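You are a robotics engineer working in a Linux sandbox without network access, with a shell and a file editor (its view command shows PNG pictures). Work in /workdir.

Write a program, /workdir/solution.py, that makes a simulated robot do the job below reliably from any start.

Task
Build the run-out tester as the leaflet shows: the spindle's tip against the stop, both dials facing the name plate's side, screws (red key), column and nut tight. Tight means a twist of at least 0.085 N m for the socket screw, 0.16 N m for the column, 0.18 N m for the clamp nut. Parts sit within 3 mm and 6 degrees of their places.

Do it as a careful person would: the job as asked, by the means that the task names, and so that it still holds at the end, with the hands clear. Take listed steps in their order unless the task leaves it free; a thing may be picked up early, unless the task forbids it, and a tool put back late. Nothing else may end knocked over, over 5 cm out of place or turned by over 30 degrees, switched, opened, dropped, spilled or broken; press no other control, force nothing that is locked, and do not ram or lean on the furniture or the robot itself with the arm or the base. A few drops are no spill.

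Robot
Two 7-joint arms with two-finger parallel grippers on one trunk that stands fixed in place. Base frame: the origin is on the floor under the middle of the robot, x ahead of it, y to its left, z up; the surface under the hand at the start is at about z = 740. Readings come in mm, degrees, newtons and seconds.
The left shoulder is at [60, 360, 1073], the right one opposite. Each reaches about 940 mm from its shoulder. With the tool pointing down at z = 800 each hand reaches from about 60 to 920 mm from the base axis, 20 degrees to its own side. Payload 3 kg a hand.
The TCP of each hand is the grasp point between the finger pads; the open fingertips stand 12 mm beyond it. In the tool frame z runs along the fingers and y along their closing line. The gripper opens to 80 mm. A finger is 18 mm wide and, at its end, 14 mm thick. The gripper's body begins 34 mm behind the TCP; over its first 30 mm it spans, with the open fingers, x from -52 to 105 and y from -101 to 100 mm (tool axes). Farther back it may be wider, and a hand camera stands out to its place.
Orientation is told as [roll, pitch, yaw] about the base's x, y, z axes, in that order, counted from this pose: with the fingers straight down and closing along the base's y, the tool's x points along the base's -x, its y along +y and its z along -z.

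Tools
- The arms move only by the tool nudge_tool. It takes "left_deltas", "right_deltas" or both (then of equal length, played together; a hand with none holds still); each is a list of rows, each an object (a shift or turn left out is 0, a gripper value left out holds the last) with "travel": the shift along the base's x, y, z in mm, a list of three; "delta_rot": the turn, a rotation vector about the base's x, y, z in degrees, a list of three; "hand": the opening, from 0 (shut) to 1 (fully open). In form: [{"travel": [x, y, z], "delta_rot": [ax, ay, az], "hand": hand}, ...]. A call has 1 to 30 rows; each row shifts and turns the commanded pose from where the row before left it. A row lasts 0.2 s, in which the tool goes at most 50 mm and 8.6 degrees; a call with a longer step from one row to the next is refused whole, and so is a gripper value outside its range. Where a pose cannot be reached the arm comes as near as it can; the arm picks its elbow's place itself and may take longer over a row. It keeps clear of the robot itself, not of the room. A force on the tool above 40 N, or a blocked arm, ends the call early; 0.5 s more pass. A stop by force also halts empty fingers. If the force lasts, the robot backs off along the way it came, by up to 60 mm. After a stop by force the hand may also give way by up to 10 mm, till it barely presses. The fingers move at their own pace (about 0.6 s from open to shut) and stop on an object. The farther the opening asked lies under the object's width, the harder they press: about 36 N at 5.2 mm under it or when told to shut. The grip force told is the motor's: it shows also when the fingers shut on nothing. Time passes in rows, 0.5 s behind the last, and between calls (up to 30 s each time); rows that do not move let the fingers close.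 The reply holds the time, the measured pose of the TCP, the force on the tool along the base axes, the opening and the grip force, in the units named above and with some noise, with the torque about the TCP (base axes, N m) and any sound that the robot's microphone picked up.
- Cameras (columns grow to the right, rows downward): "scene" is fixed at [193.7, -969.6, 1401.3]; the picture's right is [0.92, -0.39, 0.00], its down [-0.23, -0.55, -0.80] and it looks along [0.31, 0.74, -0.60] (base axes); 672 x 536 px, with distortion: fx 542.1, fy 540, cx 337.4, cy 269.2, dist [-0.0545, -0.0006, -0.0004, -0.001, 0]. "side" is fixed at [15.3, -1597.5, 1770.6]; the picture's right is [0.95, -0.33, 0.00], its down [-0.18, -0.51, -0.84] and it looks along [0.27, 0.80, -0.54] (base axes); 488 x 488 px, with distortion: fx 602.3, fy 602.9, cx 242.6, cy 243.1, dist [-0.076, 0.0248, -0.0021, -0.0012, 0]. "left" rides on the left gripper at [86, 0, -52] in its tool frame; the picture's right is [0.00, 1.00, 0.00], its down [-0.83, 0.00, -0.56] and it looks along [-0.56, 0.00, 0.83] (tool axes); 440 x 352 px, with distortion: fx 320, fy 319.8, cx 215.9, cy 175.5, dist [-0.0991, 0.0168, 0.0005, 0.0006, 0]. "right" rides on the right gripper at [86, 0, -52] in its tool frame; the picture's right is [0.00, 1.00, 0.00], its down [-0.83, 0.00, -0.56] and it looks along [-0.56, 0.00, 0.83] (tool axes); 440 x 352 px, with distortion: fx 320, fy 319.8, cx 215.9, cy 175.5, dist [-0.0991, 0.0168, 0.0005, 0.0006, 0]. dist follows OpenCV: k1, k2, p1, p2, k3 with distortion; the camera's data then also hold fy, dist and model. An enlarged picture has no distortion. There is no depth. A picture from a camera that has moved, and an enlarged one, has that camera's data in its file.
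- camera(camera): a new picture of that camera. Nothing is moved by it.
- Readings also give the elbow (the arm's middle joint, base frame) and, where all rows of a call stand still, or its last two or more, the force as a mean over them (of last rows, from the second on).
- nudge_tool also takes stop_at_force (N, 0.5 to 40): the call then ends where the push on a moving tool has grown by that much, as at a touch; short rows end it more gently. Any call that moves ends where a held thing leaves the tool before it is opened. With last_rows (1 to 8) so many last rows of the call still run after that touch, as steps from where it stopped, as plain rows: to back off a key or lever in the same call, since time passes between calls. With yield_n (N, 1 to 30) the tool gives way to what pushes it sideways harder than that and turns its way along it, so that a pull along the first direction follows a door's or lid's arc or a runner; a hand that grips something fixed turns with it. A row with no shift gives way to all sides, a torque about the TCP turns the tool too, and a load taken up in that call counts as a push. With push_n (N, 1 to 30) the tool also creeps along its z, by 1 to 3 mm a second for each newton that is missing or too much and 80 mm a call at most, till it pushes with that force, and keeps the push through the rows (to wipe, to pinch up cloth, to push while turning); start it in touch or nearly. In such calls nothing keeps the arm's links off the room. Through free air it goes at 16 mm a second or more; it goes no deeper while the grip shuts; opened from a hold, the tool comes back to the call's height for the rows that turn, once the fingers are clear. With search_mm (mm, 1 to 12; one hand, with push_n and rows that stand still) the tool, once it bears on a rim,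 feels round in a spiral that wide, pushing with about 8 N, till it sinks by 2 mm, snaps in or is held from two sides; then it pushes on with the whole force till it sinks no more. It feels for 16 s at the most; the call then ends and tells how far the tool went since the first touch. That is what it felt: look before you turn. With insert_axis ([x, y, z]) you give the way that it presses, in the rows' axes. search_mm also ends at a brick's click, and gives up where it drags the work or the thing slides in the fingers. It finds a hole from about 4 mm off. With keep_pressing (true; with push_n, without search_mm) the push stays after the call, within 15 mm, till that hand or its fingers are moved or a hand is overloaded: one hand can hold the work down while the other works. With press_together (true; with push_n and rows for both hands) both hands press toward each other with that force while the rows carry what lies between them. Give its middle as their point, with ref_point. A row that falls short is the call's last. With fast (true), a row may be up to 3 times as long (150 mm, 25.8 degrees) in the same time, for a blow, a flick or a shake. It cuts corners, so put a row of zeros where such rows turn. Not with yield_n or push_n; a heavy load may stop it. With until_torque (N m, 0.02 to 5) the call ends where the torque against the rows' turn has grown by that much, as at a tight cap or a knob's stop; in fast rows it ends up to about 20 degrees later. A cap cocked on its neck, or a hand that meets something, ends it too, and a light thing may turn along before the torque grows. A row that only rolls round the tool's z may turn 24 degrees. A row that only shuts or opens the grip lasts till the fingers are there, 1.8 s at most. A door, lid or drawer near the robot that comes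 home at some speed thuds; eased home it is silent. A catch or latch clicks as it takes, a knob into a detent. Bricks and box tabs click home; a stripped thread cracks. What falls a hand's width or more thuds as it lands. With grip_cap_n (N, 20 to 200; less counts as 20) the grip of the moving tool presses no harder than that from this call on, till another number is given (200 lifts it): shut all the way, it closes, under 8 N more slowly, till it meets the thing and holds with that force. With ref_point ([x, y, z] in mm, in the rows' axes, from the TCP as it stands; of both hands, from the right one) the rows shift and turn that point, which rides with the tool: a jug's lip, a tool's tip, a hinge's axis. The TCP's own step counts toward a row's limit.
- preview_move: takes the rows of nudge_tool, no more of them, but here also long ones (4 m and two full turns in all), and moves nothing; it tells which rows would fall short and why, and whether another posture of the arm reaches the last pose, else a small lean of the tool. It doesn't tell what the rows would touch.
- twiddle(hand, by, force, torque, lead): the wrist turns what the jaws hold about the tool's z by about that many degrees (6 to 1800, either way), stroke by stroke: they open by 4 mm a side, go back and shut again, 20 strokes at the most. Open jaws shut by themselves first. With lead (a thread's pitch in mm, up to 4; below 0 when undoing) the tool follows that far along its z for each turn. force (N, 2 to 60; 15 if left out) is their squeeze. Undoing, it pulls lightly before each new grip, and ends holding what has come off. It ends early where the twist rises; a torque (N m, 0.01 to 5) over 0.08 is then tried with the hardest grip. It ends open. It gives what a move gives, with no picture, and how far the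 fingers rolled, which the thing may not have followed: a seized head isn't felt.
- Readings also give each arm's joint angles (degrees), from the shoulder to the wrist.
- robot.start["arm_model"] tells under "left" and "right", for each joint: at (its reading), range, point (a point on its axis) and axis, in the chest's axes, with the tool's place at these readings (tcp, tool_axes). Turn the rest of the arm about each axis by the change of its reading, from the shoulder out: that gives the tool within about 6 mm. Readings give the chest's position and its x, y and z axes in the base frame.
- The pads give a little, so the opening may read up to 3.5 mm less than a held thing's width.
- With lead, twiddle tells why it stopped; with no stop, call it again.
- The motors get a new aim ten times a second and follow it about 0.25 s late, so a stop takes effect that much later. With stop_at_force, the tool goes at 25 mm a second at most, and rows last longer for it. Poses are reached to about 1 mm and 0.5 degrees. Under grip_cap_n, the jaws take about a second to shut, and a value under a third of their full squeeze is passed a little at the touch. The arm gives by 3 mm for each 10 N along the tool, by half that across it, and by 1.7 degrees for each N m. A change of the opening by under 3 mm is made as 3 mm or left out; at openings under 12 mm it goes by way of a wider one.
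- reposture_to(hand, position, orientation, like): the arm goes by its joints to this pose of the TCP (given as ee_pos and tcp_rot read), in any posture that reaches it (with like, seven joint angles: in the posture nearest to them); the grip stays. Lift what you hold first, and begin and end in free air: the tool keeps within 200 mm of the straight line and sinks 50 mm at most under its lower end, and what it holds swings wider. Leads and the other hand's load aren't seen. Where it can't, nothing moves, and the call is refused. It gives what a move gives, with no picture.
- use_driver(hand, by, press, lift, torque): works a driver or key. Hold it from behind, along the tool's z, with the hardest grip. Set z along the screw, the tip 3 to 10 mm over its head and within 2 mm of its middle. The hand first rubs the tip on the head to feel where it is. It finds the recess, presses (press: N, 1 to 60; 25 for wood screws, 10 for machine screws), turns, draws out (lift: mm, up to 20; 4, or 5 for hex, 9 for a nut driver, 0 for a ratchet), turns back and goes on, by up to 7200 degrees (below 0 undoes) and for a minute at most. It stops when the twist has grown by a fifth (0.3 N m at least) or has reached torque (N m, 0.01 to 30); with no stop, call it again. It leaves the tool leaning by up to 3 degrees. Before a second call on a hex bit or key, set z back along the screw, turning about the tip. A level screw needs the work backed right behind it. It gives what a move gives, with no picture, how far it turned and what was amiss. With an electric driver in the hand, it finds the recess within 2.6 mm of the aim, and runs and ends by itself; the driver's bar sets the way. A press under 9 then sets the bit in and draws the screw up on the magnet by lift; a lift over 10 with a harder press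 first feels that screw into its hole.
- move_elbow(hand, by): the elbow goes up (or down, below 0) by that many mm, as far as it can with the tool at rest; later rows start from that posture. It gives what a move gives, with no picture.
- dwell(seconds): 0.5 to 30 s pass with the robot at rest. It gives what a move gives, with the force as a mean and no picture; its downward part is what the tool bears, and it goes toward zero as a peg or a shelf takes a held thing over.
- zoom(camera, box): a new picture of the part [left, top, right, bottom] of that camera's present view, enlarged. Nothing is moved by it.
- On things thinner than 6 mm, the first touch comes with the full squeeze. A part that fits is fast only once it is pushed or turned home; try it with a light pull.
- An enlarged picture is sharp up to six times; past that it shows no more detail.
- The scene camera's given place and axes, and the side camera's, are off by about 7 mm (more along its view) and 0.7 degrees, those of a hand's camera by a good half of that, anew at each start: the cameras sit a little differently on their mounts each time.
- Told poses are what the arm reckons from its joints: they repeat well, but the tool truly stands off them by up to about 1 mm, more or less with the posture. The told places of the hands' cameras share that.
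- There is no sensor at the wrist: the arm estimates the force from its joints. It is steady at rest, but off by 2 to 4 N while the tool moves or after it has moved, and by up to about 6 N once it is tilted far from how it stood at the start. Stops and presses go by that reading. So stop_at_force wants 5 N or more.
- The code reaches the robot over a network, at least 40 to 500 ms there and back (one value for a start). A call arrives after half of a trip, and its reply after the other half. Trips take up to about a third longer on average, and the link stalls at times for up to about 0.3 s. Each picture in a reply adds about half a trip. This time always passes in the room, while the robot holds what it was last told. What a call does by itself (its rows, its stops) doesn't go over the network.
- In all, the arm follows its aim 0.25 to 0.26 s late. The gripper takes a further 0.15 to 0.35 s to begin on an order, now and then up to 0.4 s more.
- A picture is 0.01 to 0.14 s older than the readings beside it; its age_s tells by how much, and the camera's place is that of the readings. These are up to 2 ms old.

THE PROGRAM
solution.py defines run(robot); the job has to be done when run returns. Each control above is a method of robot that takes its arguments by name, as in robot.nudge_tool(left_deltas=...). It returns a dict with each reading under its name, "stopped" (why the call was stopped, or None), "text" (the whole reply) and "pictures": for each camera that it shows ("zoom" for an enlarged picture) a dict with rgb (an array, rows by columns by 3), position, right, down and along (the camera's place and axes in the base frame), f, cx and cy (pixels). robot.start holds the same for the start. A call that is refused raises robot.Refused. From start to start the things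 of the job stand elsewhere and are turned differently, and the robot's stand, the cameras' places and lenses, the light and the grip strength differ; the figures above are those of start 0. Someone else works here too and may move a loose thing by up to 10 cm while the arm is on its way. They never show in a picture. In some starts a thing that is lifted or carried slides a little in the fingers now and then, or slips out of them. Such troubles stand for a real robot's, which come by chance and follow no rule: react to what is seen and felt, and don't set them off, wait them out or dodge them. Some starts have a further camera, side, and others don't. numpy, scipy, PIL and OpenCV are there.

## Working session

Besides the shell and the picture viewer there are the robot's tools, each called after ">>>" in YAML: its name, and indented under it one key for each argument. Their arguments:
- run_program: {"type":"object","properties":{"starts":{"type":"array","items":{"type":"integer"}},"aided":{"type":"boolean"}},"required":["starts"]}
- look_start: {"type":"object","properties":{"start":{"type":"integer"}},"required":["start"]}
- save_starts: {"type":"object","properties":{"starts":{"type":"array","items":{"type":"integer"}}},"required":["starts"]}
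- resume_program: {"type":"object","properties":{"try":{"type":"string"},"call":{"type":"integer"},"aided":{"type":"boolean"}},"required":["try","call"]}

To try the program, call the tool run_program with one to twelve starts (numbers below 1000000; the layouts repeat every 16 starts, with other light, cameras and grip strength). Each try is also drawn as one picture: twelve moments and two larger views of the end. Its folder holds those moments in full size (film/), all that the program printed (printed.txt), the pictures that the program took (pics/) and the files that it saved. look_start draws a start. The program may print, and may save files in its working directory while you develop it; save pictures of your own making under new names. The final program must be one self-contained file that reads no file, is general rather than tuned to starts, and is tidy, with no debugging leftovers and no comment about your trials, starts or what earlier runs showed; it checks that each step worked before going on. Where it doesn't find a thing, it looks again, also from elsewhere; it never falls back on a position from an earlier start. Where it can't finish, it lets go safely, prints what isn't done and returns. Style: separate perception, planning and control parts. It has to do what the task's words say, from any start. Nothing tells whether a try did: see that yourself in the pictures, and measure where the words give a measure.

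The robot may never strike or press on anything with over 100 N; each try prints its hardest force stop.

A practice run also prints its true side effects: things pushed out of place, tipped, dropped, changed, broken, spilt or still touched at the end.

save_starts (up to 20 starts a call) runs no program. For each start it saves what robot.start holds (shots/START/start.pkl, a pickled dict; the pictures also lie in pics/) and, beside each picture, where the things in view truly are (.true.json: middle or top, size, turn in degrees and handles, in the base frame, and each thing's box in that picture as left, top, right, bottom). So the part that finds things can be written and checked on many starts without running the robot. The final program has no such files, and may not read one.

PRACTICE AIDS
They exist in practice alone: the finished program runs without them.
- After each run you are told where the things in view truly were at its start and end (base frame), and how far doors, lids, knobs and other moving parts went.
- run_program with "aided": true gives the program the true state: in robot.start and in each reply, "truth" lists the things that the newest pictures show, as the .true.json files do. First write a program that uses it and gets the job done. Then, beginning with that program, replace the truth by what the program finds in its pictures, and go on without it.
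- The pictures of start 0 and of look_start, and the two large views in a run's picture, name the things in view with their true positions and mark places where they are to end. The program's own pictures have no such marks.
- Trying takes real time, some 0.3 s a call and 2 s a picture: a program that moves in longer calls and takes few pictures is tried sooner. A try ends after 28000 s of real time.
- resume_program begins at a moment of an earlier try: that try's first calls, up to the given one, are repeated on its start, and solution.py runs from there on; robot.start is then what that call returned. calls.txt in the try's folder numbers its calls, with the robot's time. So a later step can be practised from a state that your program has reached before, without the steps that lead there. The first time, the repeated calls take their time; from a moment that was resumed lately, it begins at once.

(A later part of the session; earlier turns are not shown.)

```bash
cd /workdir && cat src/40_search.py
```

```text
# ======================================================================================
# Perception: the search for things whose place is not known
# ======================================================================================

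FOUND = 0.3     # the least rating at which a thing counts as seen


def some(items, most):
    """At most so many of the items, evenly picked."""
    return items[np.linspace(0, len(items) - 1, min(len(items), most)).astype(int)]


def directions(count):
    """Unit vectors spread evenly over the sphere."""
    k = np.arange(count) + 0.5
    z = 1 - 2 * k / count
    return np.column_stack([np.sqrt(1 - z * z) * np.cos(2.39996 * k), np.sqrt(1 - z * z) * np.sin(2.39996 * k), z])


def cell_size(kind):
    return 1.0 if kind.shape.radius < 13 else 1.5 if kind.shape.radius < 35 else 2.0


@lru_cache(maxsize=None)
def usual_looks(kind):
    """The mean length of the edges, and the mean area, that a thing shows."""
    looks = [Looks(kind, kind.shape.centre + 330 * eye, 1.5 * cell_size(kind)) for eye in directions(20)]
    return np.mean([(look.length, look.area) for look in looks], axis=0)


class Looks:
    """How a shape looks from one eye, as points: edges, coloured spots, and a halo of other colours.

    A pattern's score is weights @ values + bias: the more it shows of what is there, the higher."""

    def __init__(self, kind, eye, cell, ceiling=np.inf):
        shape = kind.shape
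        edges, tangents = shape.outline(eye)
        flat = (edges - shape.centre) @ frame(eye - shape.centre, X)[:, :2]
        apart = np.sort(np.unique(np.floor(flat / cell), axis=0, return_index=True)[1])
        edges, tangents = edges[apart], tangents[apart]
        spots, colours, areas = shape.face(eye)
        halo = shape.halo(eye, edges, tangents, cell)
        e, s, h = (some(np.flatnonzero(np.abs(points[:, 2]) < ceiling), most) for points, most in
                   ((edges, 110 if shape.radius > 100 else 70), (spots, 36), (halo, 24)))
        self.points = np.vstack([edges[e], spots[s], halo[h]])
        self.tangents = tangents[e]
        self.colours = DIRECTIONS + np.concatenate([colours[s], np.full(len(h), kind.colour)])
        self.length, self.area = len(edges) * cell, areas.sum()
        self.weights = np.concatenate([np.full(len(e), 1 / max(len(e), 1)), areas[s] / areas[s].sum(),
                                       np.full(len(h), -1 / max(len(h), 1))]).astype(np.float32)
        self.parts = np.repeat([0, 1, 2], [len(e), len(s), len(h)])

    def scaled(self, kind, power=0.8):
        """The weights and the bias of the score."""
        length, area = (np.array([self.length, self.area]) / usual_looks(kind)) ** power
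        return (self.weights * np.array([length, area, 0.4], np.float32)[self.parts]), -0.3 * length - 0.45 * area

    def cells(self, project):
        """The layer and the place of each point, for a projection onto a patch."""
        at = project(self.points)
        along = project(self.points[:len(self.tangents)] + 0.1 * self.tangents) - at[..., :len(self.tangents), :]
        colours = np.broadcast_to(self.colours, (*at.shape[:-2], len(self.colours)))
        return np.concatenate([direction_layer(along), colours], axis=-1), at


def sliding(layers, reach, stride=1):
    """A function that scores a pattern at the shifts within reach (cells) of the layers' middle."""
    reach = np.broadcast_to(reach, 2)
    windows = np.lib.stride_tricks.sliding_window_view(layers, tuple(2 * reach[::-1] + 1), axis=(1, 2))
    room = np.array(windows.shape[2:0:-1]) - 1
    windows = windows[..., ::stride, ::stride]

    def scores(numbers, cells, weights):
        u, v = np.clip(np.rint(cells).astype(int) + room // 2, 0, room).T
        return (weights @ windows[numbers, v, u].reshape(len(u), -1)).reshape(windows.shape[3:])

    return scores


def distinct(candidates, kind, most, distance, angle):
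    """The best of (score, pose) pairs, without those that are much like a better one."""
    kept = []
    for score, T in sorted(candidates, key=lambda c: -c[0]):
        if len(kept) < most and all(d > distance or a > angle for d, a in (unlike(kind, T, K) for _, K in kept)):
            kept.append((score, T))
    return kept


def unlike(kind, A, B):
    """How far apart two poses of a thing are in mm and degrees, as far as it shows."""
    distance = float(np.linalg.norm(apply(A, kind.shape.centre) - apply(B, kind.shape.centre)))
    return distance, min(angle_between(A[:3, 2], C[:3, 2]) if kind.round else gap(A, C)[1] for C in kind.likenesses(B))


def ground_layers(views, z, res):
    """The views redrawn on a level over the whole bench and blended, with the pose of the middle cell."""
    T = pose((600, 0, z))
    patches = [Patch(view, view.colours(), view.silhouette(view.blockers, 14), T, res, (int(750 / res), int(1000 / res)))
               for view in views]
    weights = [patch.valid * np.float32(view.scale(T[:3, 3]) ** 2) for patch, view in zip(patches, views)]
    return (sum(p.layers * w for p, w in zip(patches, weights)) + 0.25e-6) / (sum(weights) + 1e-6), T


def find_fixture(kind, views, z, yaws, taken=()):
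    """A large thing that stands flat at height z, away from those taken; or None."""
    res, reach = 4.0, np.array([110, 170])
    layers, middle = ground_layers(views, z, res)
    looks = Looks(kind, 2000 * Z, 12.0, ceiling=50 if kind is LEAFLET else 15)
    x, y = np.meshgrid(*(middle[i, 3] + res * np.arange(-n, n + 1) for i, n in enumerate(reach)))
    free = np.all([np.hypot(x - other.T[0, 3], y - other.T[1, 3]) > 150 for other in taken], axis=0)
    slide, rough = sliding(layers, reach), []
    for yaw in yaws:
        R = turn(Z, yaw)
        scores = free * slide(*looks.cells(lambda p: (p @ R.T)[:, :2] / res), looks.weights)
        k = np.unravel_index(scores.argmax(), scores.shape)
        rough.append((scores[k], pose((x[k], y[k], z), R)))
    things = [Thing(kind, T, score) for score, T in distinct(rough, kind, 3, 25, 20) if score > 0.5]
    for thing in things:
        fit([thing], views, (14, 9, 6), taken, [lying_flat(thing.T)], stride=2)
        thing.score += np.mean([m.residuals(thing.T)[1].mean() for m in (Matches(view, thing, 5, taken) for view in views)
                                if m.count >= 20] or [0])
    return max(things, key=lambda thing: thing.score, default=None)


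def find_cloth(views, beyond):
    """The blue rag that may lie on the bench beyond some x, as a low heap; or None."""
    res = 6.0
    layers, middle = ground_layers(views, TABLE_Z + 35, res)
    blue = cv2.morphologyEx((layers[DIRECTIONS + BLUE] > 0.5).astype(np.uint8), cv2.MORPH_OPEN, np.ones((7, 7), np.uint8))
    labels = cv2.connectedComponents(blue)[1]
    for label in 1 + np.argsort(-np.bincount(labels.ravel())[1:]):
        spread = res * (np.argwhere(labels == label)[:, ::-1] - np.array(blue.shape[::-1]) // 2) + middle[:2, 3]
        centre = spread.mean(0)
        if centre[0] > beyond and len(spread) * res ** 2 > 8000:
            heap = [np.column_stack([share * (spread - centre), np.full(len(spread), z)]) for share, z in ((1, 0), (0.6, 85))]
            return Thing(Kind("rag", Shape(8, SOFT).solid(np.vstack(heap)), SOFT), pose((*centre, TABLE_Z)))
    return None


def identify(things, kinds, views):
    """Settles which of some oblong things is of which kind, and which way round each lies."""
    def best_way(thing, kind):
        ways = [Thing(kind, thing.T @ spin(Z, yaw)) for yaw in (0, 180)]
        return max(((edge_score(way, views)[0], way) for way in ways), key=lambda rated: rated[0])

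    options = [[best_way(thing, kind) for thing, kind in zip(order, kinds)] for order in itertools.permutations(things)]
    return [way for _, way in max(options, key=lambda option: sum(score for score, _ in option))]


@lru_cache(maxsize=None)
def patterns(kind):
    """The kind's patterns in a patch from all sides: (rotation in the patch's axes, bias, layers, cells, weights)."""
    res, radius = cell_size(kind), kind.shape.radius
    if kind.round:
        tilts = np.radians(np.arange(0, 181, 10))
        eyes = np.column_stack([np.sin(tilts), 0 * tilts, np.cos(tilts)])
    else:
        eyes = directions(170)
    rolls = np.array([turn(Z, a) for a in np.linspace(0, 360, int(np.clip(2.2 * radius / res, 24, 60)), endpoint=False)])
    found = []
    for eye in eyes:
        looks = Looks(kind, kind.shape.centre + 330 * eye, 1.5 * res)
        weights, bias = looks.scaled(kind)
        rotations = rolls @ frame(eye, Z).T

        def project(points):
            q = (points - kind.shape.centre) @ rotations.transpose(0, 2, 1)
            return q[..., :2] * 330 / (330 - q[..., 2:]) / res

        found += [(R, bias, numbers, cells, weights) for R, numbers, cells in zip(rotations, *looks.cells(project))]
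    return found


class Evidence:
    """Some views, and what in them is not explained by the things that are already known."""

    def __init__(self, views, fixtures, known):
        self.views, self.things = views, list(fixtures)
        boards = [thing for thing in fixtures if thing.kind.colour == WOOD]
        self.colours = [view.colours(boards) for view in views]
        self.covered = [view.silhouette(view.blockers, 3) for view in views]
        for view, colours in zip(views, self.colours):
            self.discount(view, colours, fixtures)
        for thing in known:
            self.explain(thing)

    @staticmethod
    def discount(view, colours, fixtures):
        """Takes out what only looks like a part: the grey fixtures, the base's dark sides, and holes."""
        colours[view.silhouette([thing for thing in fixtures if thing.kind.colour == GREY], 1), LIGHT] = 0.3
        dark = view.silhouette([thing for thing in fixtures if thing.kind.colour == GREY], 2).astype(np.uint8)
        for thing in fixtures:
            pixels = lambda points: np.rint(view.project(apply(thing.T, points))).astype(np.int32)
            if thing.kind is BASE:
                cv2.fillConvexPoly(dark, pixels(rectangle((-97, 97), (-72, 72), 0)), 0)
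            for centre, radius in thing.shape.holes:
                cv2.circle(dark, pixels(centre).tolist(), int(min(radius * view.scale(apply(thing.T, centre)) + 2, 99)), 1, -1)
        colours[dark > 0, DARK] *= 0.3

    def explain(self, thing):
        self.things.append(thing)
        for view, colours in zip(self.views, self.colours):
            colours[view.silhouette([thing], 1), :WOOD] *= 0.2

    def places(self, kind, allowed, most):
        """Where blobs of the kind's colour and size lie, the plainest first."""
        size = np.sqrt(usual_looks(kind)[1])
        found = []
        for view, colours, covered in zip(self.views, self.colours, self.covered):
            sigma = float(np.clip(0.3 * size * view.scale(view.on_level([view.c], BOARD_Z)[0]), 1.5, 40))
            image = colours[..., kind.colour] * ~covered
            blobs = cv2.GaussianBlur(image, (0, 0), sigma) - cv2.GaussianBlur(image, (0, 0), 3 * sigma)
            v, u = np.nonzero((blobs == cv2.dilate(blobs, np.ones((int(2 * sigma) | 1,) * 2, np.uint8))) & (blobs > 0.05))
            if len(u):
                points = view.on_level(np.column_stack([u, v]), BOARD_Z + (100 if kind is KEY else 8))
                keep = allowed(points)
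                found += zip(blobs[v, u][keep], points[keep])
        merged = []
        for strength, point in sorted(found, key=lambda f: -f[0]):
            near = [m for m in merged if np.linalg.norm(m[1] / m[0] - point) < 0.45 * kind.shape.radius + 6]
            if near:
                near[0][:] = near[0][0] + strength, near[0][1] + strength * point
            else:
                merged.append([strength, strength * point])
        return [total / strength for strength, total in sorted(merged, key=lambda m: -m[0])[:most]]

    def patch(self, number, point, res, half):
        """A view's patch that faces its camera; what stands in front of the point's level is blanked out."""
        view = self.views[number]
        patch = Patch(view, self.colours[number], self.covered[number], pose(point, frame(view.eye - point, X)), res, half)
        sight = patch.points.reshape(-1, 3) - view.eye
        level = view.eye + sight * ((point[2] + 4 - view.eye[2]) / np.minimum(sight[:, 2:], -1e-3))
        patch.blank(~view.sees(level, self.things).reshape(patch.valid.shape))
        return patch

    def guesses(self, kind, point):
        """Rough rated poses of a thing near a point: its patterns are slid over each view, and the views vote."""
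        res, shape = cell_size(kind), kind.shape
        reach = 2 * int((0.5 * shape.radius + 14) / res / 2)
        patches = [self.patch(i, point, res, int(shape.radius / res) + reach + 4)
                   for i, view in enumerate(self.views) if view.inside(view.project(point), 3)]
        patches = sorted(patches, key=lambda patch: -patch.valid.mean())[:3]
        if not patches:
            return []
        rotations = np.array([R for R, *_ in patterns(kind)])
        tried = patches[0].T[:3, :3] @ rotations
        signature = lambda R: R[:, :, 2] if kind.round else R.reshape(-1, 9)
        steps = np.arange(-reach, reach + 1, 1.5) * res
        centres = point + np.array(list(itertools.product(steps, steps, steps[::2] * 1.3)))
        centres = centres[(centres[:, 2] > TABLE_Z) & (np.linalg.norm(centres - point, axis=1) < 1.1 * reach * res)]
        votes = []
        for patch in patches:
            slide = sliding(patch.layers, reach, 2)
            scores = np.array([slide(*pattern).ravel() + np.float32(bias) for _, bias, *pattern in patterns(kind)])
            nearest = cKDTree(signature(patch.T[:3, :3] @ rotations)).query(signature(tried))[1]
            u, v = np.clip(np.rint((patch.cells(centres) + reach) / 2).astype(int), 0, reach).T
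            votes.append((scores[nearest], v * (reach + 1) + u))
        hopeful = np.argsort(-sum(scores.max(axis=1) for scores, _ in votes))[:1200]
        lowest = ((shape.corners - shape.centre) @ tried[hopeful, 2].T).min(axis=0)[:, None] + centres[:, 2]
        total = sum(scores[hopeful][:, cell] for scores, cell in votes) / len(votes)
        total -= 0.02 * np.maximum(TABLE_Z - 2 - lowest, 0) + 0.004 * np.maximum(lowest - BOARD_Z - 2, 0)
        best = total.argmax(axis=1)
        rated = [(total[k, best[k]], pose(centres[best[k]], tried[hopeful[k]]) @ pose(-shape.centre))
                 for k in np.argsort(-total.max(axis=1))[:60]]
        return distinct(rated, kind, 7, 4, 17)

    def rate(self, thing, expected=False):
        """How well a thing at its pose explains the views (1 is very well); and how many views' worth show it.

        A pose that shows more of the thing rates higher, unless the thing is expected to be just there."""
        total = shares = 0.0
        for view, colours in zip(self.views, self.colours):
            matches = Matches(view, thing, 1.0, self.things)
            if matches.count < 4:
                continue
            looks = Looks(thing.kind, apply(inverse(thing.T), view.eye), 1.5 * cell_size(thing.kind))
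            weights, bias = looks.scaled(thing.kind, 0.0 if expected else 0.8)
            points = apply(thing.T, looks.points[looks.parts > 0])
            seen = view.sees(points, self.things)
            u, v = np.rint(view.project(points[seen])).astype(int).T
            paint = np.where(looks.parts[looks.parts > 0] == 1, 0.7, 0.1)
            paint[seen] = colours[v, u, looks.colours[seen] - DIRECTIONS]
            edges = np.full(len(looks.tangents), 1.6 * matches.residuals(thing.T)[1].mean())
            total += matches.share * (weights @ np.concatenate([edges, paint]) + bias)
            shares += matches.share
        sunk = max([TABLE_Z - apply(thing.T, thing.shape.corners)[:, 2].min()] +
                   [overlap(thing, other) for other in self.things if other.kind.shape.radius > 100 and not stowed(thing, other)])
        return total / (shares + 1e-9) - 0.08 * max(sunk - 2, 0), shares

    def settle(self, kind, T, expected=False):
        """The rating and the pose of a thing that is fitted from T on."""
        thing = Thing(kind, T)
        fit([thing], self.views, (4, 3, 2, 1.2), self.things, [Prior(T, (5, 5, 5), (15, 15, 15))], stride=2)
        score, share = self.rate(thing, expected)
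        return score * min(1.0, share / 0.8), thing.T

    def polish(self, kind, score, T):
        """Tries turned copies of a fitted pose, for as long as one of them fits better."""
        middle = pose(kind.shape.centre)
        turns = [spin(axis, a) for axis in ((X, Y) if kind.round else (X, Y, Z)) for a in (-25, 25, 180)]
        turns += [spin(Z, a) for a in (-55, 55, -90, 90, -130, 130) if kind is DIAL]
        while True:
            best = max((self.settle(kind, T @ middle @ S @ inverse(middle)) for S in turns), key=lambda rated: rated[0])
            if best[0] < score + 0.02:
                return score, kind.likenesses(T)[0]
            score, T = best

    def search(self, kind, allowed, hints=(), most=4):
        """Rated poses of things of a kind, the best first. Hints are poses that are likely."""
        rated = [(score + 0.3, T) for score, T in (self.settle(kind, T, True) for T in hints) if score > FOUND]
        if len(rated) < kind.count:
            rough = [guess for point in self.places(kind, allowed, most) for guess in self.guesses(kind, point)]
            fitted = [self.settle(kind, T) for _, T in distinct(rough, kind, 3 * most + 2, 3, 12)]
            apart = distinct(fitted, kind, kind.count + 1, 0.5 * kind.shape.radius, 180)
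            rated += [self.polish(kind, *entry) for entry in apart if entry[0] > FOUND - 0.15]
        return rated

    def find(self, things, allowed, hints=lambda kind: (), most=3):
        """Gives poses to as many of the things as it can, to the surest first."""
        for colour in dict.fromkeys(thing.kind.colour for thing in things):
            for attempt in range(2):
                missing = [thing for thing in things if thing.kind.colour == colour and thing.T is None]
                pool = [(score, kind, T) for kind in dict.fromkeys(thing.kind for thing in missing)
                        for score, T in self.search(kind, allowed, hints(kind), most + kind.count) if score > FOUND]
                if not self.accept(missing, pool):
                    break

    def accept(self, missing, pool):
        """Hands out rated poses, which must not run into each other; tells whether any was taken."""
        taken = False
        while pool:
            score, kind, T = max(pool, key=lambda entry: entry[0] + 0.2 * np.log(entry[1].shape.radius))
            thing = next(thing for thing in missing if thing.kind is kind and thing.T is None)
            thing.T, thing.score, taken = T, score, True
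            self.explain(thing)
            wanted = {thing.kind for thing in missing if thing.T is None}
            pool = [(self.rate(Thing(k, P))[0] if overlap(Thing(k, P), thing) > -10 else s, k, P) for s, k, P in pool
                    if k in wanted and overlap(Thing(k, P), thing) < 3]
            pool = [entry for entry in pool if entry[0] > FOUND]
        return taken


def overlap(thing, other):
    """How deep a thing's corners and skin lie in another thing."""
    if np.linalg.norm(thing.centre - other.centre) > thing.shape.radius + other.shape.radius:
        return -np.inf
    return float(-other.shape.distance(apply(inverse(other.T) @ thing.T, thing.shape.skin[::3])).min())


def stowed(thing, fixture):
    """Whether a thing stands upright over a fixture, so that it may be in a hole or on a peg."""
    return thing.T[2, 2] > 0.98 and thing.kind not in (VEE, ARM, SPINDLE) and thing.centre[2] > fixture.T[2, 3] + 3
```

```bash
cd /workdir && cat src/50_kinematics.py src/55_world.py
```

```text
# ======================================================================================
# Planning: what the arms can reach
# ======================================================================================

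DOWN = np.diag([-1.0, 1.0, -1.0])       # the tool with its fingers straight down, at yaw 0
LINK_RADIUS = 72.0


def tool_rotation(yaw, pitch=0.0):
    """Fingers down, turned by yaw; a pitch above 0 raises the camera's side."""
    return turn(Z, yaw) @ turn(Y, pitch) @ DOWN


def swing_and_yaw(R):
    """A tool rotation as the lean of its z axis (a rotation vector) and the yaw before that lean."""
    lean = aligning(-Z, R[:, 2])
    return rotvec(lean), heading((lean.T @ R @ DOWN)[:, 0])


def glide(A, B, long_way=False, step=48.0, turn_step=8.3):
    """Evenly spaced poses from A (left out) to B; long_way rolls the tool the other way round."""
    (swing_a, yaw_a), (swing_b, yaw_b) = swing_and_yaw(A[:3, :3]), swing_and_yaw(B[:3, :3])
    roll = (yaw_b - yaw_a + 180) % 360 - 180
    roll -= np.copysign(360, roll) * long_way
    travel, lean = B[:3, 3] - A[:3, 3], swing_b - swing_a
    n = int(np.ceil(max(1e-6, np.linalg.norm(travel) / step, np.hypot(roll, np.linalg.norm(lean)) / turn_step)))
    while True:
        s = np.arange(1, n + 1) / n
        swings = Rotation.from_rotvec(swing_a + np.outer(s, lean), degrees=True).as_matrix()
        poses = [pose(A[:3, 3] + k * travel, S @ tool_rotation(yaw_a + k * roll)) for k, S in zip(s, swings)]
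        if max(gap(a, b)[1] for a, b in zip([A] + poses, poses)) <= turn_step + 0.2:
            return poses
        n += 1


class Chain:
    """The joints of one arm. forward and follow work on many postures at once."""

    SEEDS = np.array([(swivel, -15 - abs(swivel) / 3, -swivel, 135, -swivel / 2, 55, roll)
                      for swivel in (0, 50, -50) for roll in (-150, -45, 60)], float)

    def __init__(self, model, chest):
        self.rest = np.array(model["at"], float)
        self.low, self.high = np.array(model["range"], float).T
        self.points = apply(chest, model["point"])
        self.axes = unit(model["axis"]) @ chest[:3, :3].T
        u, _, vt = np.linalg.svd(np.array(model["tool_axes"], float).T)
        self.tool = chest @ pose(model["tcp"], u @ vt)
        self.solved = {}

    def forward(self, q):
        """The tool poses, and the points and axes of the joints."""
        R, p = np.tile(np.eye(3), (len(q), 1, 1)), np.zeros((len(q), 3))
        points, axes = [], []
        for j, angle in enumerate(np.radians(q - self.rest).T):
            points.append(R @ self.points[j] + p)
            axes.append(R @ self.axes[j])
            x, y, z = self.axes[j]
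            K = np.array([[0, -z, y], [z, 0, -x], [-y, x, 0]])
            R = R @ (np.eye(3) + np.sin(angle)[:, None, None] * K + (1 - np.cos(angle))[:, None, None] * (K @ K))
            p = points[-1] - R @ self.points[j]
        T = np.tile(np.eye(4), (len(q), 1, 1))
        T[:, :3, :3], T[:, :3, 3] = R, p
        return T @ self.tool, np.stack(points, 1), np.stack(axes, 1)

    def follow(self, q, target, iterations=3):
        """Small joint steps toward a pose, as the arm takes them: the new joints and what is left over in mm."""
        for left in range(iterations, -1, -1):
            T, points, axes = self.forward(q)
            turn_left = Rotation.from_matrix(target[:3, :3] @ T[:, :3, :3].transpose(0, 2, 1)).as_rotvec()
            error = np.hstack([(target[:3, 3] - T[:, :3, 3]) / 300, turn_left])
            if not left or np.abs(error).max() < 3e-4:
                return q, 300 * np.linalg.norm(error, axis=1)
            J = np.concatenate([np.cross(axes, T[:, None, :3, 3] - points) / 300, axes], axis=2)
            eased = J * np.clip(np.minimum(q - self.low, self.high - q) / 15, 0.05, 1)[:, :, None]
            step = eased @ np.linalg.solve(J.transpose(0, 2, 1) @ eased + 1e-3 * np.eye(6), error[:, :, None])
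            step = np.degrees(step[:, :, 0])
            step /= np.maximum(np.abs(step).max(axis=1, keepdims=True) / 20, 1)
            q = np.clip(q + step, self.low, self.high)

    def trace(self, q, path):
        """The postures along a path from q on; None if the arm would fall short or meet a joint's end."""
        postures = []
        for T in path:
            (q,), (left_over,) = self.follow(q[None], T)
            if left_over > 1.5 or self.margin(q) < min(2.0, self.margin(postures[-1]) if postures else 0.0):
                return None
            postures.append(q)
        return postures

    def margin(self, q):
        return np.minimum(q - self.low, self.high - q).min(axis=-1)

    def strain(self, q):
        """How awkward postures are; 0 is easy."""
        return (np.maximum(25 - self.margin(q), 0) / 14) ** 2 + (q[..., 2] / 70) ** 2 + (q[..., 4] / 110) ** 2 \
            + np.maximum(70 - q[..., 3], 0) / 20

    def postures(self, T):
        """The postures that reach a pose, or one much like it; the easiest first."""
        key = (*np.rint(T[:3, 3] / 20), *np.rint(T[:3, 1:3].ravel() * 12))
        if key not in self.solved:
            q, left_over = self.follow(self.SEEDS, T, 14)
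            q = q[(left_over < 1.5) & (self.margin(q) > 4)]
            self.solved[key] = q[np.argsort(self.strain(q))]
        return self.solved[key]

    def links(self, q):
        """The middles of balls that fill the arm from the elbow to the wrist."""
        (T,), (points,), _ = self.forward(np.array([q]))
        return np.vstack([np.linspace(points[3], points[5], 5), backed(T, 200)[:3, 3]])
# ======================================================================================
# Planning: what is on the bench, and the room that it leaves
# ======================================================================================

class Failure(Exception):
    """A step did not work."""


class World:
    """The things on the bench, as far as they are known."""

    def __init__(self):
        self.base = Thing(BASE)
        self.boards, self.scenery = [], []
        self.parts = [Thing(kind) for kind in PARTS for _ in range(kind.count)]
        self.built = []

    @property
    def fixtures(self):
        return [self.base] + self.boards + self.scenery

    def known(self, *but):
        return [part for part in self.parts if part.T is not None and part not in but]

    def things(self, *but):
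        return [thing for thing in self.fixtures + self.parts if thing.T is not None and thing not in but]

    def loose(self, kind=None):
        return [part for part in self.parts if part not in self.built and kind in (None, part.kind)]

    def holders(self, kind):
        return [board.T @ T for board in self.boards for holder, T in HOLDERS.get(kind, ()) if board.kind is holder]

    def move_base(self, T):
        for part in self.built:
            part.T = T @ inverse(self.base.T) @ part.T
        self.base.T = T

    def on_bench(self, points):
        """Which points lie near the boards or the base, and not before the bench's edge."""
        front = min(apply(board.T, board.shape.corners)[:, 0].min() for board in self.boards)
        near = [thing.shape.distance(apply(inverse(thing.T), points)) < 170 for thing in self.boards + [self.base]]
        return np.any(near, axis=0) & (points[:, 0] > front - 50)

    def set_down(self, part):
        """Corrects the lean and the height of a part that all but rests on a board or the bench."""
        down, bottoms = -part.T[2, :3], part.shape.bottoms
        if part.kind.round:
            bottoms = np.column_stack([np.outer(np.hypot(*bottoms.T[:2]), unit(down[:2] + 1e-9)), bottoms[:, 2]])
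        bottom = part.T[:3, :3] @ bottoms[np.argmax(bottoms @ down)]
        if angle_between(bottom, -Z) < 3.5:
            part.T = pose(part.centre, aligning(bottom, -Z) @ part.T[:3, :3]) @ pose(-part.shape.centre)
        corners = apply(part.T, part.shape.corners)
        over_board = [(np.abs(apply(inverse(board.T), corners)[:, :2]) < (133, 153)).all(axis=1) for board in self.boards]
        height = (corners[:, 2] - np.where(np.any(over_board, axis=0), BOARD_Z, TABLE_Z)).min()
        if -3 < height < 1.2:
            part.T = shifted(part.T, -height * Z)


class Room:
    """The free room among some things, and beside the links of an arm."""

    def __init__(self, things, links=np.zeros((0, 3))):
        self.links = links
        self.items = [(thing.shape, inverse(thing.T), apply(thing.T, thing.shape.skin)) for thing in things]
        self.lows = np.array([skin.min(0) for *_, skin in self.items]).reshape(-1, 3)
        self.highs = np.array([skin.max(0) for *_, skin in self.items]).reshape(-1, 3)

    def near(self, low, high):
        return [self.items[i] for i in np.flatnonzero(((self.lows < high) & (self.highs > low)).all(axis=1))]

    def around(self, shape, T, most=15.0):
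        """How far a shape at a pose is from everything, up to most; below 0 it collides."""
        corners, back = apply(T, shape.corners), inverse(T)
        low, high = corners.min(0) - most, corners.max(0) + most
        least = min(most, corners[:, 2].min() - TABLE_Z)
        if len(self.links):
            least = min(least, shape.distance(apply(back, self.links)).min() - LINK_RADIUS)
        for other, other_back, skin in self.near(low, high):
            if least < -1:
                break
            skin = skin[((skin > low) & (skin < high)).all(axis=1)]
            least = min(least, other.distance(apply(other_back, corners)).min(),
                        shape.distance(apply(back, skin)).min() if len(skin) else most)
        return least

    def around_links(self, links, most=15.0):
        """The same for the links of an arm."""
        reach = LINK_RADIUS + most
        gaps = [reach, links[:, 2].min() - TABLE_Z]
        for other, back, skin in self.near(links.min(0) - reach, links.max(0) + reach):
            close = links[other.distance(apply(back, links)) < reach]
            if len(close):
                gaps.append(np.linalg.norm(skin[::4, None] - close, axis=2).min() if other.radius < 200 else
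                            other.distance(apply(back, close)).min())
        if len(self.links):
            gaps.append(np.linalg.norm(links[:, None] - self.links, axis=2).min() - LINK_RADIUS)
        return min(gaps) - LINK_RADIUS

    def posture(self, chain, T):
        """The easiest posture that reaches a pose with its links clear, or None."""
        return next((q for q in chain.postures(T) if self.around_links(chain.links(q)) > 12), None)


def lying_on(part, others):
    """Those of the others that lifting the part would lift or tip."""
    def hit(other):
        room = Room([other])
        now = room.around(part.shape, shifted(part.T, 3 * Z))
        return min(room.around(part.shape, shifted(part.T, rise * Z)) for rise in (7, 12, 20, 35)) < min(now, -1.0) \
            or now < -2.5

    return [other for other in others if other.centre[2] > part.centre[2] - 8 and hit(other)]


def resting_places(world, part, count=6):
    """Poses in which a part could be laid aside, with free room round them; the nearest first."""
    bottoms = part.shape.bottoms @ part.T[:3, :3].T
    bottom = bottoms[np.argmin(bottoms[:, 2])]
    R = aligning(bottom, -Z) @ part.T[:3, :3]
    lowest = ((part.shape.corners - part.shape.centre) @ R[2]).min()
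    clutter = cKDTree(np.vstack([skin[skin[:, 2] > BOARD_Z + 2, :2] for *_, skin in Room(world.things(part)).items]))
    spots = np.array([apply(board.T, (x, y, 0)) for board in world.boards
                      for x in range(-120, 121, 15) for y in range(-135, 136, 15)
                      if min(135 - abs(x), 155 - abs(y)) > 0.6 * part.shape.radius + 15])
    free = np.minimum(clutter.query(spots[:, :2])[0] - part.shape.radius, 45)
    away = np.linalg.norm(spots - part.centre, axis=1)
    order = [i for i in np.argsort(away / 25 - free) if free[i] > 3 and away[i] > 40]
    return [pose(spots[i] - lowest * Z, turn(Z, yaw) @ R) @ pose(-part.shape.centre)
            for i in order[:2 * count:2] for yaw in (0, 60, -60)]
```

```bash
cd /workdir && cat src/60_grasps.py src/70_control.py
```

```text
# ======================================================================================
# Planning: how a part is taken, handed over and put in
# ======================================================================================

STAND_OFF = 45.0            # the straight way into and out of a grasp
FINGER_GAPS = ((6.0, 0.0), (3.5, 0.5), (2.0, 1.3))      # between each open finger and the part, with its cost
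PAD_SPOTS = ((0, 3, 0.0), (0, 6, 0.2), (0, 8, 0.6), (0, 9.5, 1.2), (4.5, 7.5, 1.0), (-4.5, 7.5, 1.0))
HAND_OVER_COST = 3.5


def along_axis(width, *stations):
    """Pinches across a round part, for (place on its axis, cost) pairs."""
    return [((0, 0, z), Y, width, cost) for z, cost in stations]


# Where a part can be pinched: (point, closing line, width, cost).
PINCHES = {
    VEE: [((0, -2, 19), X, 14, 0), ((0, -26, 4.7), X, 14, 1.2), ((0, 0, 24), Y, 30, 0.4), ((0, -11.5, 5), Y, 53, 1.5),
          ((0, 10, 17), Z, 34, 1.2), ((0, -10, 17), Z, 34, 1.2), ((0, -28, 4.7), Z, 9.4, 1.5)],
    SCREW: along_axis(9.9, (19, 0), (20, 0.3)) + along_axis(5.7, (5, 0.2), (3, 0.4)) + [((0, 0, 11), Z, 22, 1.5)],
    KEY: [((0, 0, 104.5), Y, 15, 0)],
    ROD: along_axis(8, (86, 0), (70, 0.2), (50, 0.3)),
    STOP: along_axis(12, (41, 0), (28, 0.3)) + along_axis(8, (4, 1)),
    SPINDLE: along_axis(8, *((z, abs(z - 78) / 50) for z in range(36, 101, 8))) + along_axis(11.8, (127, 0.8)),
    COLUMN: along_axis(18, (62, 0), (66, 0.3), (48, 0.1), (35, 0), (24, 0)) + along_axis(28.6, (6, 1)),
    SLEEVE: along_axis(28, (42, 0), (45, 0.3), (25, 0), (11, 0.2)) + [((0, 0, 25), Z, 50, 1.2)],
    ARM: [((0, y, 6), X, 32, abs(y + 30) / 40) for y in (-48, -34, -17, 0)]
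    + [((x, -70, 6), Y, 20, 1.5) for x in (-27, 27)] + [((0, y, 6), Z, 12, 1) for y in (-70, -48, -17)],
    WASHER: along_axis(28, (4, 0)) + [((8, 0, 4), Z, 8, 0.6)],
    NUT: along_axis(32.4, (12.5, 0), (15, 0.3)) + along_axis(20, (2.5, 1)) + [((0, 0, 10), Z, 20, 0.8)],
    DIAL: [((0, 0, z), Y, 18.2, 0) for z in (2, 9)] + [((0, 0, 0), turn(Y, a) @ X, 41, 0.3 + abs(a) / 60) for a in (0, 25, -25, 50, -50)]
    + [((0, 0, -37), turn(Z, a) @ X, 8, 0.9) for a in range(0, 180, 15)],
}


@dataclass(eq=False)
class Grasp:
    """A way to hold a part: T is the tool's pose in the part's frame."""
    T: np.ndarray
    width: float
    cost: float
    rough: bool = False

    @property
    def coaxial(self):
        return self.T[2, 2] < -0.999 and np.hypot(*self.T[:2, 3]) < 0.1


@lru_cache(maxsize=None)
def grasps(kind):
    """The grasps that a kind's pinches allow, from all sides."""
    found = []
    for point, closing, width, cost in PINCHES[kind]:
        angles = range(0, 360, 15) if not kind.round or point[0] else (0,) if closing is Z else range(0, 181, 15)
        for angle, side in itertools.product(angles, (1, -1)):
            approach = turn(closing, angle) @ frame(closing, -Z)[:, 0]
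            R = frame(approach, np.cross(side * closing, approach))
            found += [Grasp(pose(point - R @ (x, 0, z), R), width, cost + extra + 0.15 * (angle % 90 != 0))
                      for x, z, extra in PAD_SPOTS]
    return found


def rough_grasps(part):
    """Grasps from above at any angle, in which the part turns as the jaws shut: good enough to drag it out."""
    found, skin = [], apply(part.T, part.shape.skin)
    offsets = np.arange(-part.shape.radius - 3, part.shape.radius + 4, 2.5 if part.shape.radius < 15 else 6)
    for yaw, pitch, offset in itertools.product(range(0, 360, 15), (0, 20, -20), offsets):
        R = tool_rotation(yaw, pitch)
        T = pose(part.centre + offset * unit(R[:, 0] * (1, 1, 0)), R)
        T[2, 3] += skin[:, 2].min() + 0.5 - apply(T, hand_shape(10).corners)[:, 2].min()
        between = apply(inverse(T), skin)
        between = between[np.abs(between[:, 0]) < 9.5]
        if len(between) and np.ptp(between[:, 0]) > 6 and np.ptp(between[:, 1]) < 62:
            T = T @ pose(Y * (between[:, 1].min() + between[:, 1].max()) / 2)
            found.append(Grasp(inverse(part.T) @ T, np.ceil(np.ptp(between[:, 1])),
                               1 + abs(offset) / part.shape.radius + np.ptp(between[:, 1]) / part.shape.radius, True))
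    return found


@lru_cache(maxsize=None)
def way_is_free(kind, grasp, finger_gap):
    """Whether the open fingers get in and out past the part itself, and only the pads touch it when they shut."""
    skin, hand = apply(inverse(grasp.T), kind.shape.skin), hand_shape(grasp.width + 2 * finger_gap)
    return (grasp.rough or hand_shape(grasp.width + 2).distance(skin).min() > 0.3) and \
        all(hand.distance(skin + d * Z).min() > 0.6 * min(finger_gap, 3.5) for d in (0, 8, 18, 30, STAND_OFF))


def same_poses(kind, T, step=15):
    """The poses that a part cannot tell from T; those of a round part include the ones with a level y axis."""
    if not kind.round:
        return kind.likenesses(T)
    level = lambda P: pose(P[:3, 3], frame(P[:3, 2], Z if abs(P[2, 2]) < 0.99 else X))
    return [level(P) @ spin(Z, angle) for P in kind.likenesses(T) for angle in range(0, 360, step)]


@dataclass(eq=False)
class Contact:
    """An arm's tool at a part, with the opening at which it comes or goes and its posture."""
    arm: object
    grasp: Grasp
    part_pose: np.ndarray
    opening: float
    posture: np.ndarray
    cost: float

    @property
    def T(self):
        return self.part_pose @ self.grasp.T


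@dataclass
class Plan:
    """Take, give and receive (None without a hand-over), and put."""
    cost: float
    take: Contact
    put: Contact
    give: Contact = None
    receive: Contact = None


class Site:
    """The ways in which the hands can get at a part in any of some poses. They are worked out when asked for."""

    def __init__(self, kind, ways, poses, things, lean_cost, rise, shunned=()):
        self.kind, self.grasps, self.poses, self.rise, self.shunned = kind, ways, poses, rise, shunned
        self.room = Room([thing for thing in things if thing.kind.colour != SOFT])
        self.soft = Room([thing for thing in things if thing.kind.colour == SOFT])
        downward = -np.array(poses)[:, 2, :3] @ np.array([grasp.T[:3, 2] for grasp in ways]).T
        lean = np.degrees(np.arccos(np.clip(downward.T, -1, 1)))
        self.bounds = np.where(lean < 66, lean_cost * (lean / 30) ** 2, np.inf)
        self.least = self.bounds.min(axis=1)
        self.fit = lru_cache(maxsize=None)(self.fit)
        self.best = lru_cache(maxsize=None)(self.best)

    def fit(self, g, p):
        """The cost of the tightness round a grasp at a pose, and the best opening there."""
        grasp, T = self.grasps[g], self.poses[p] @ self.grasps[g].T
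        best = np.inf, None
        for finger_gap, cost in FINGER_GAPS:
            hand = hand_shape(grasp.width + 2 * finger_gap)
            if cost < best[0] and self.room.around(hand, T, 1) > -0.5 and way_is_free(self.kind, grasp, finger_gap):
                free = 5.0
                for step in [shifted(T, Z * z) for z in (4, 15, *range(30, int(self.rise), 20))] + \
                            [backed(T, d) for d in (12, 25, STAND_OFF)]:
                    free = min(free, self.room.around(hand, step, 5)) if free > 0.5 else free
                if free > 0.5:
                    cost += 0.12 * (5 - free) ** 2 + (self.soft.items != [] and self.soft.around(hand, T, 1) < 0)
                    best = min(best, (cost, grasp.width + 2 * finger_gap))
        return best

    def best(self, g, arm):
        """The best contact of an arm by a grasp, or None."""
        best = None
        for p in np.argsort(self.bounds[g]):
            if self.bounds[g, p] + 0.15 >= (best.cost if best else np.inf):
                break
            T = self.poses[p] @ self.grasps[g].T
            cost, opening = self.fit(g, p)
            cost += self.bounds[g, p] + sum(5.0 for other, S in self.shunned if other is arm and
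                                            (np.array(gap(S, T)) < (12, 25)).all())
            if cost < (best.cost if best else np.inf):
                q = self.room.posture(arm.chain, T)
                if q is not None and cost + arm.chain.strain(q) < (best.cost if best else np.inf):
                    best = Contact(arm, self.grasps[g], self.poses[p], opening, q, cost + arm.chain.strain(q))
        return best


class Planner:
    """Finds the cheapest way to bring a part to one of some poses."""

    def __init__(self, world, arms):
        self.world, self.arms = world, arms

    def plan(self, part, goals, rise, coaxial=False, shunned=()):
        """rise: how far above its goal the part comes in; shunned: (arm, tool pose) pairs that have failed."""
        kind, ways, things = part.kind, grasps(part.kind), self.world.things(part)
        takes = Site(kind, ways, same_poses(kind, part.T), things, 0.5, 20, shunned)
        puts = Site(kind, ways, goals, things, 1.6, rise, shunned)
        costs = np.array([grasp.cost for grasp in ways])
        puts.least[[coaxial and not grasp.coaxial for grasp in ways]] = np.inf
        best = self.direct(takes, puts, costs)
        if best is None or best.cost > HAND_OVER_COST + 1:
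            best = self.handed(takes, puts, costs, best.cost if best else np.inf) or best
        return best

    def aside(self, part, shunned=()):
        """A plan to lay a part down in the open, or None."""
        kind, things, places = part.kind, self.world.things(part), resting_places(self.world, part)
        for ways, poses in ((grasps(kind), same_poses(kind, part.T)), (rough_grasps(part), [part.T])):
            ways = [Grasp(inverse(part.T) @ P @ grasp.T, grasp.width, grasp.cost, grasp.rough)
                    for P in poses for grasp in ways if (P @ grasp.T)[2, 2] < -0.7]
            if ways and places:
                plan = self.direct(Site(kind, ways, [part.T], things, 0.5, 20, shunned),
                                   Site(kind, ways, places, things, 0.5, 20), np.array([grasp.cost for grasp in ways]))
                if plan:
                    return plan
        return None

    def put(self, arm, goals, rise):
        """The best contact at one of some poses for the part that an arm holds, or None."""
        part = arm.load
        return Site(part.kind, [Grasp(inverse(arm.hold), arm.pinch, 0, True)], goals, self.world.things(part), 1.6, rise).best(0, arm)

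    def crossing(self, contact):
        """The cost of reaching over to the other arm's side."""
        return max(0.0, -contact.T[1, 3] * np.sign(contact.arm.chain.points[1, 1]) + 60) / 150

    def direct(self, takes, puts, costs):
        best, bounds = None, 1.5 * costs + takes.least + puts.least
        for g in np.argsort(bounds):
            if bounds[g] + 0.3 >= (best.cost if best else np.inf):
                break
            for arm in self.arms:
                take = takes.best(g, arm)
                put = take and puts.best(g, arm)
                if put:
                    cost = 1.5 * costs[g] + take.cost + put.cost + self.crossing(take)
                    if best is None or cost < best.cost:
                        best = Plan(cost, take, put)
        return best

    def handed(self, takes, puts, costs, limit):
        """The best plan with a hand-over that costs less than limit, or None."""
        def contacts(site, weight, most):
            found, bounds = [], weight * costs + site.least
            for g in np.argsort(bounds):
                if len(found) >= most or bounds[g] + HAND_OVER_COST >= limit:
                    break
                found += [(weight * costs[g] + c.cost + self.crossing(c), c) for c in (site.best(g, arm) for arm in self.arms) if c]
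            return found

        pairs = [(a + b + HAND_OVER_COST, take, put) for (a, take), (b, put) in
                 itertools.product(contacts(takes, 0.8, 240), contacts(puts, 1.2, 30)) if take.arm is not put.arm]
        best, tried = None, 0
        for cost, take, put in sorted(pairs, key=lambda pair: pair[0])[:2500]:
            for P in same_poses(takes.kind, np.eye(4), 45):
                if cost + 0.3 >= limit or tried > 25:
                    return best
                tightness, opening = hands_apart(take.grasp, put.grasp, tuple(P.ravel()))
                if cost + tightness < limit:
                    tried += 1
                    meeting = self.meeting(takes.room, take, put, P, opening)
                    if meeting and cost + tightness + meeting[0].cost + meeting[1].cost < limit:
                        limit = cost + tightness + meeting[0].cost + meeting[1].cost
                        best = Plan(limit, take, put, *meeting)
        return best

    def meeting(self, room, take, put, P, opening):
        """The two contacts of a hand-over, low over a free spot of the bench; or None."""
        giver, taker = take.grasp.T[:3, 2], (P @ put.grasp.T)[:3, 2]
        across = -np.sign(take.arm.chain.points[1, 1]) * Y
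        level = frame(across, -Z) @ frame(giver - taker, giver + taker).T

        def contacts(point, R):
            T = pose(point, R) @ pose(-take.grasp.T[:3, 3])
            found = []
            for arm, grasp, part_pose, width in ((take.arm, take.grasp, T, take.grasp.width + 7), (put.arm, put.grasp, T @ P, opening)):
                tool = part_pose @ grasp.T
                q = room.posture(arm.chain, tool) if room.around(hand_shape(width), tool, 25) > 20 else None
                if q is None or room.posture(arm.chain, backed(tool, STAND_OFF)) is None:
                    return None
                found.append(Contact(arm, grasp, part_pose, width, q,
                                     0.5 * arm.chain.strain(q) + 0.4 * max(tool[2, 2] + 0.7, 0)))
            links = [contact.arm.chain.links(contact.posture) for contact in found]
            return found if Room([], links[0]).around_links(links[1]) > 10 else None

        rolls = (0, 30, -30, 60, -60) if angle_between(giver, taker) < 150 else range(0, 360, 45)
        turns = [turn(Z, yaw) @ turn(Y, roll) @ level for yaw in (0, 30, -30) for roll in rolls]
        rated = [(found[0].cost + found[1].cost, R) for R, found in ((R, contacts((480, 0, 980), R)) for R in turns) if found]
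        spots = sorted(itertools.product((420, 480, 540), (-180, -90, 0, 90, 180), (860, 900, 940, 980)),
                       key=lambda p: p[2] - min(np.linalg.norm(p[:2] - self.world.base.centre[:2]), 170) + 0.1 * abs(p[1]))
        for cost, R in sorted(rated, key=lambda entry: entry[0])[:1]:
            for spot in spots:
                found = contacts(spot, R)
                if found and found[0].cost + found[1].cost < cost + 0.4:
                    return found
        return None


@lru_cache(maxsize=None)
def hands_apart(giver, taker, likeness):
    """The cost of the tightness between two hands on one part, and the opening for the one that takes it."""
    T = inverse(giver.T) @ np.reshape(likeness, (4, 4)) @ taker.T
    if T[2, 2] > 0.55:
        return np.inf, None
    high = shifted(np.eye(4), 2 * TABLE_Z * Z)
    for finger_gap, cost in FINGER_GAPS[:2]:
        free = 6.0
        moves = [(giver.width, taker.width + 2 * finger_gap, backed(T, d)) for d in (0, 10, 22, STAND_OFF)]
        moves += [(giver.width + 7, taker.width, shifted(T, d * Z)) for d in (0, 10, 22, STAND_OFF)]
        for giver_opening, taker_opening, P in moves:
            if free > 2.4:
                free = min(free, hand_room(round(giver_opening)).around(hand_shape(taker_opening), high @ P, 6))
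        if free > 2.4:
            return cost + 0.15 * (6 - free) ** 2, taker.width + 2 * finger_gap
    return np.inf, None


@lru_cache(maxsize=None)
def hand_room(opening):
    """The room round a hand that stands far above the bench."""
    return Room([Thing(hand_kind(opening), pose(2 * TABLE_Z * Z))])
# ======================================================================================
# Control: the two arms
# ======================================================================================

SIDES = ("left", "right")
FULL_OPENING = 80.0
CAMERA_IN_TOOL = pose((86, 0, -52), frame((-0.5623, 0, 0.8269), Y))


class Arm:
    """One arm: its last readings, the pose that it was last told, and the part that it holds."""

    def __init__(self, side, start):
        self.side, self.sign = side, 1 if side == "left" else -1
        chest = pose(start["chest position"], np.array(start["chest axes"], float).T)
        self.chain, self.camera = Chain(start["arm_model"][side], chest), Camera()
        self.load = self.hold = self.pinch = None
        self.read(start)
        self.aim = self.T

    def read(self, reply):
        get = lambda name: np.array(reply[f"{self.side}_{name}"], float)
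        self.T = pose(get("ee_pos"), Rotation.from_euler("xyz", get("tcp_rot"), degrees=True).as_matrix() @ DOWN)
        self.joints, self.force, self.torque = get("joint angles"), get("contact_force"), get("wrist_torque")
        self.width = float(get("grip_width"))
        if self.load:
            self.load.T = self.T @ self.hold

    def holds(self, part, T=None):
        """Notes which part the hand holds, if any, and where that is now."""
        self.load = part
        if part:
            part.T, self.hold = T, inverse(self.T) @ T

    @property
    def hand(self):
        return Thing(hand_kind(round(self.width)), self.T)


def rows_of(poses):
    return [{"travel": (b[:3, 3] - a[:3, 3]).round(4).tolist(),
             "delta_rot": rotvec(b[:3, :3] @ a[:3, :3].T).round(4).tolist()} for a, b in zip(poses, poses[1:])]


class Rig:
    """The robot's controls, with the arms' state kept up to date."""

    def __init__(self, robot):
        self.robot = robot
        self.arms = [Arm(side, robot.start) for side in SIDES]

    def other(self, arm):
        return self.arms[arm is self.arms[0]]

    def call(self, tool, **arguments):
        try:
            reply = getattr(self.robot, tool)(**arguments)
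        except self.robot.Refused as refusal:
            raise Failure(f"{tool} was refused: {refusal}") from refusal
        if "left_ee_pos" in reply:
            for arm in self.arms:
                arm.read(reply)
        return reply

    def work(self, tool, arm, **arguments):
        """Calls a control that moves an arm by itself."""
        reply = self.call(tool, hand=arm.side, **arguments)
        arm.aim = arm.T
        return reply

    def play(self, arm, path, opening=None, **options):
        """Sends poses as rows, 30 a call; returns the last reply, which may tell of a stop."""
        for first in range(0, len(path), 30):
            rows = rows_of([arm.aim] + path[first:first + 30])
            if opening is not None:
                rows[0]["hand"] = float(np.clip(opening / FULL_OPENING, 0, 1))
            arm.aim = path[first:first + 30][-1]
            reply = self.call("nudge_tool", **{arm.side + "_deltas": rows}, **options)
            astray = (np.array(gap(arm.aim, arm.T)) > (2.5, 1.2)).any() and np.linalg.norm(arm.force) < 6
            if reply["stopped"] or astray or "push_n" in options:
                arm.aim = arm.T
            if reply["stopped"]:
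                break
        return reply

    def grip(self, arm, opening):
        return self.play(arm, [arm.aim], opening)

    def allows(self, arm, path):
        """Whether the robot itself finds a path in reach."""
        poses = [arm.aim] + path[::-1][::len(path) // 30 + 1][::-1]
        return "every row is in reach" in self.call("preview_move", **{arm.side + "_deltas": rows_of(poses)})["text"]
```

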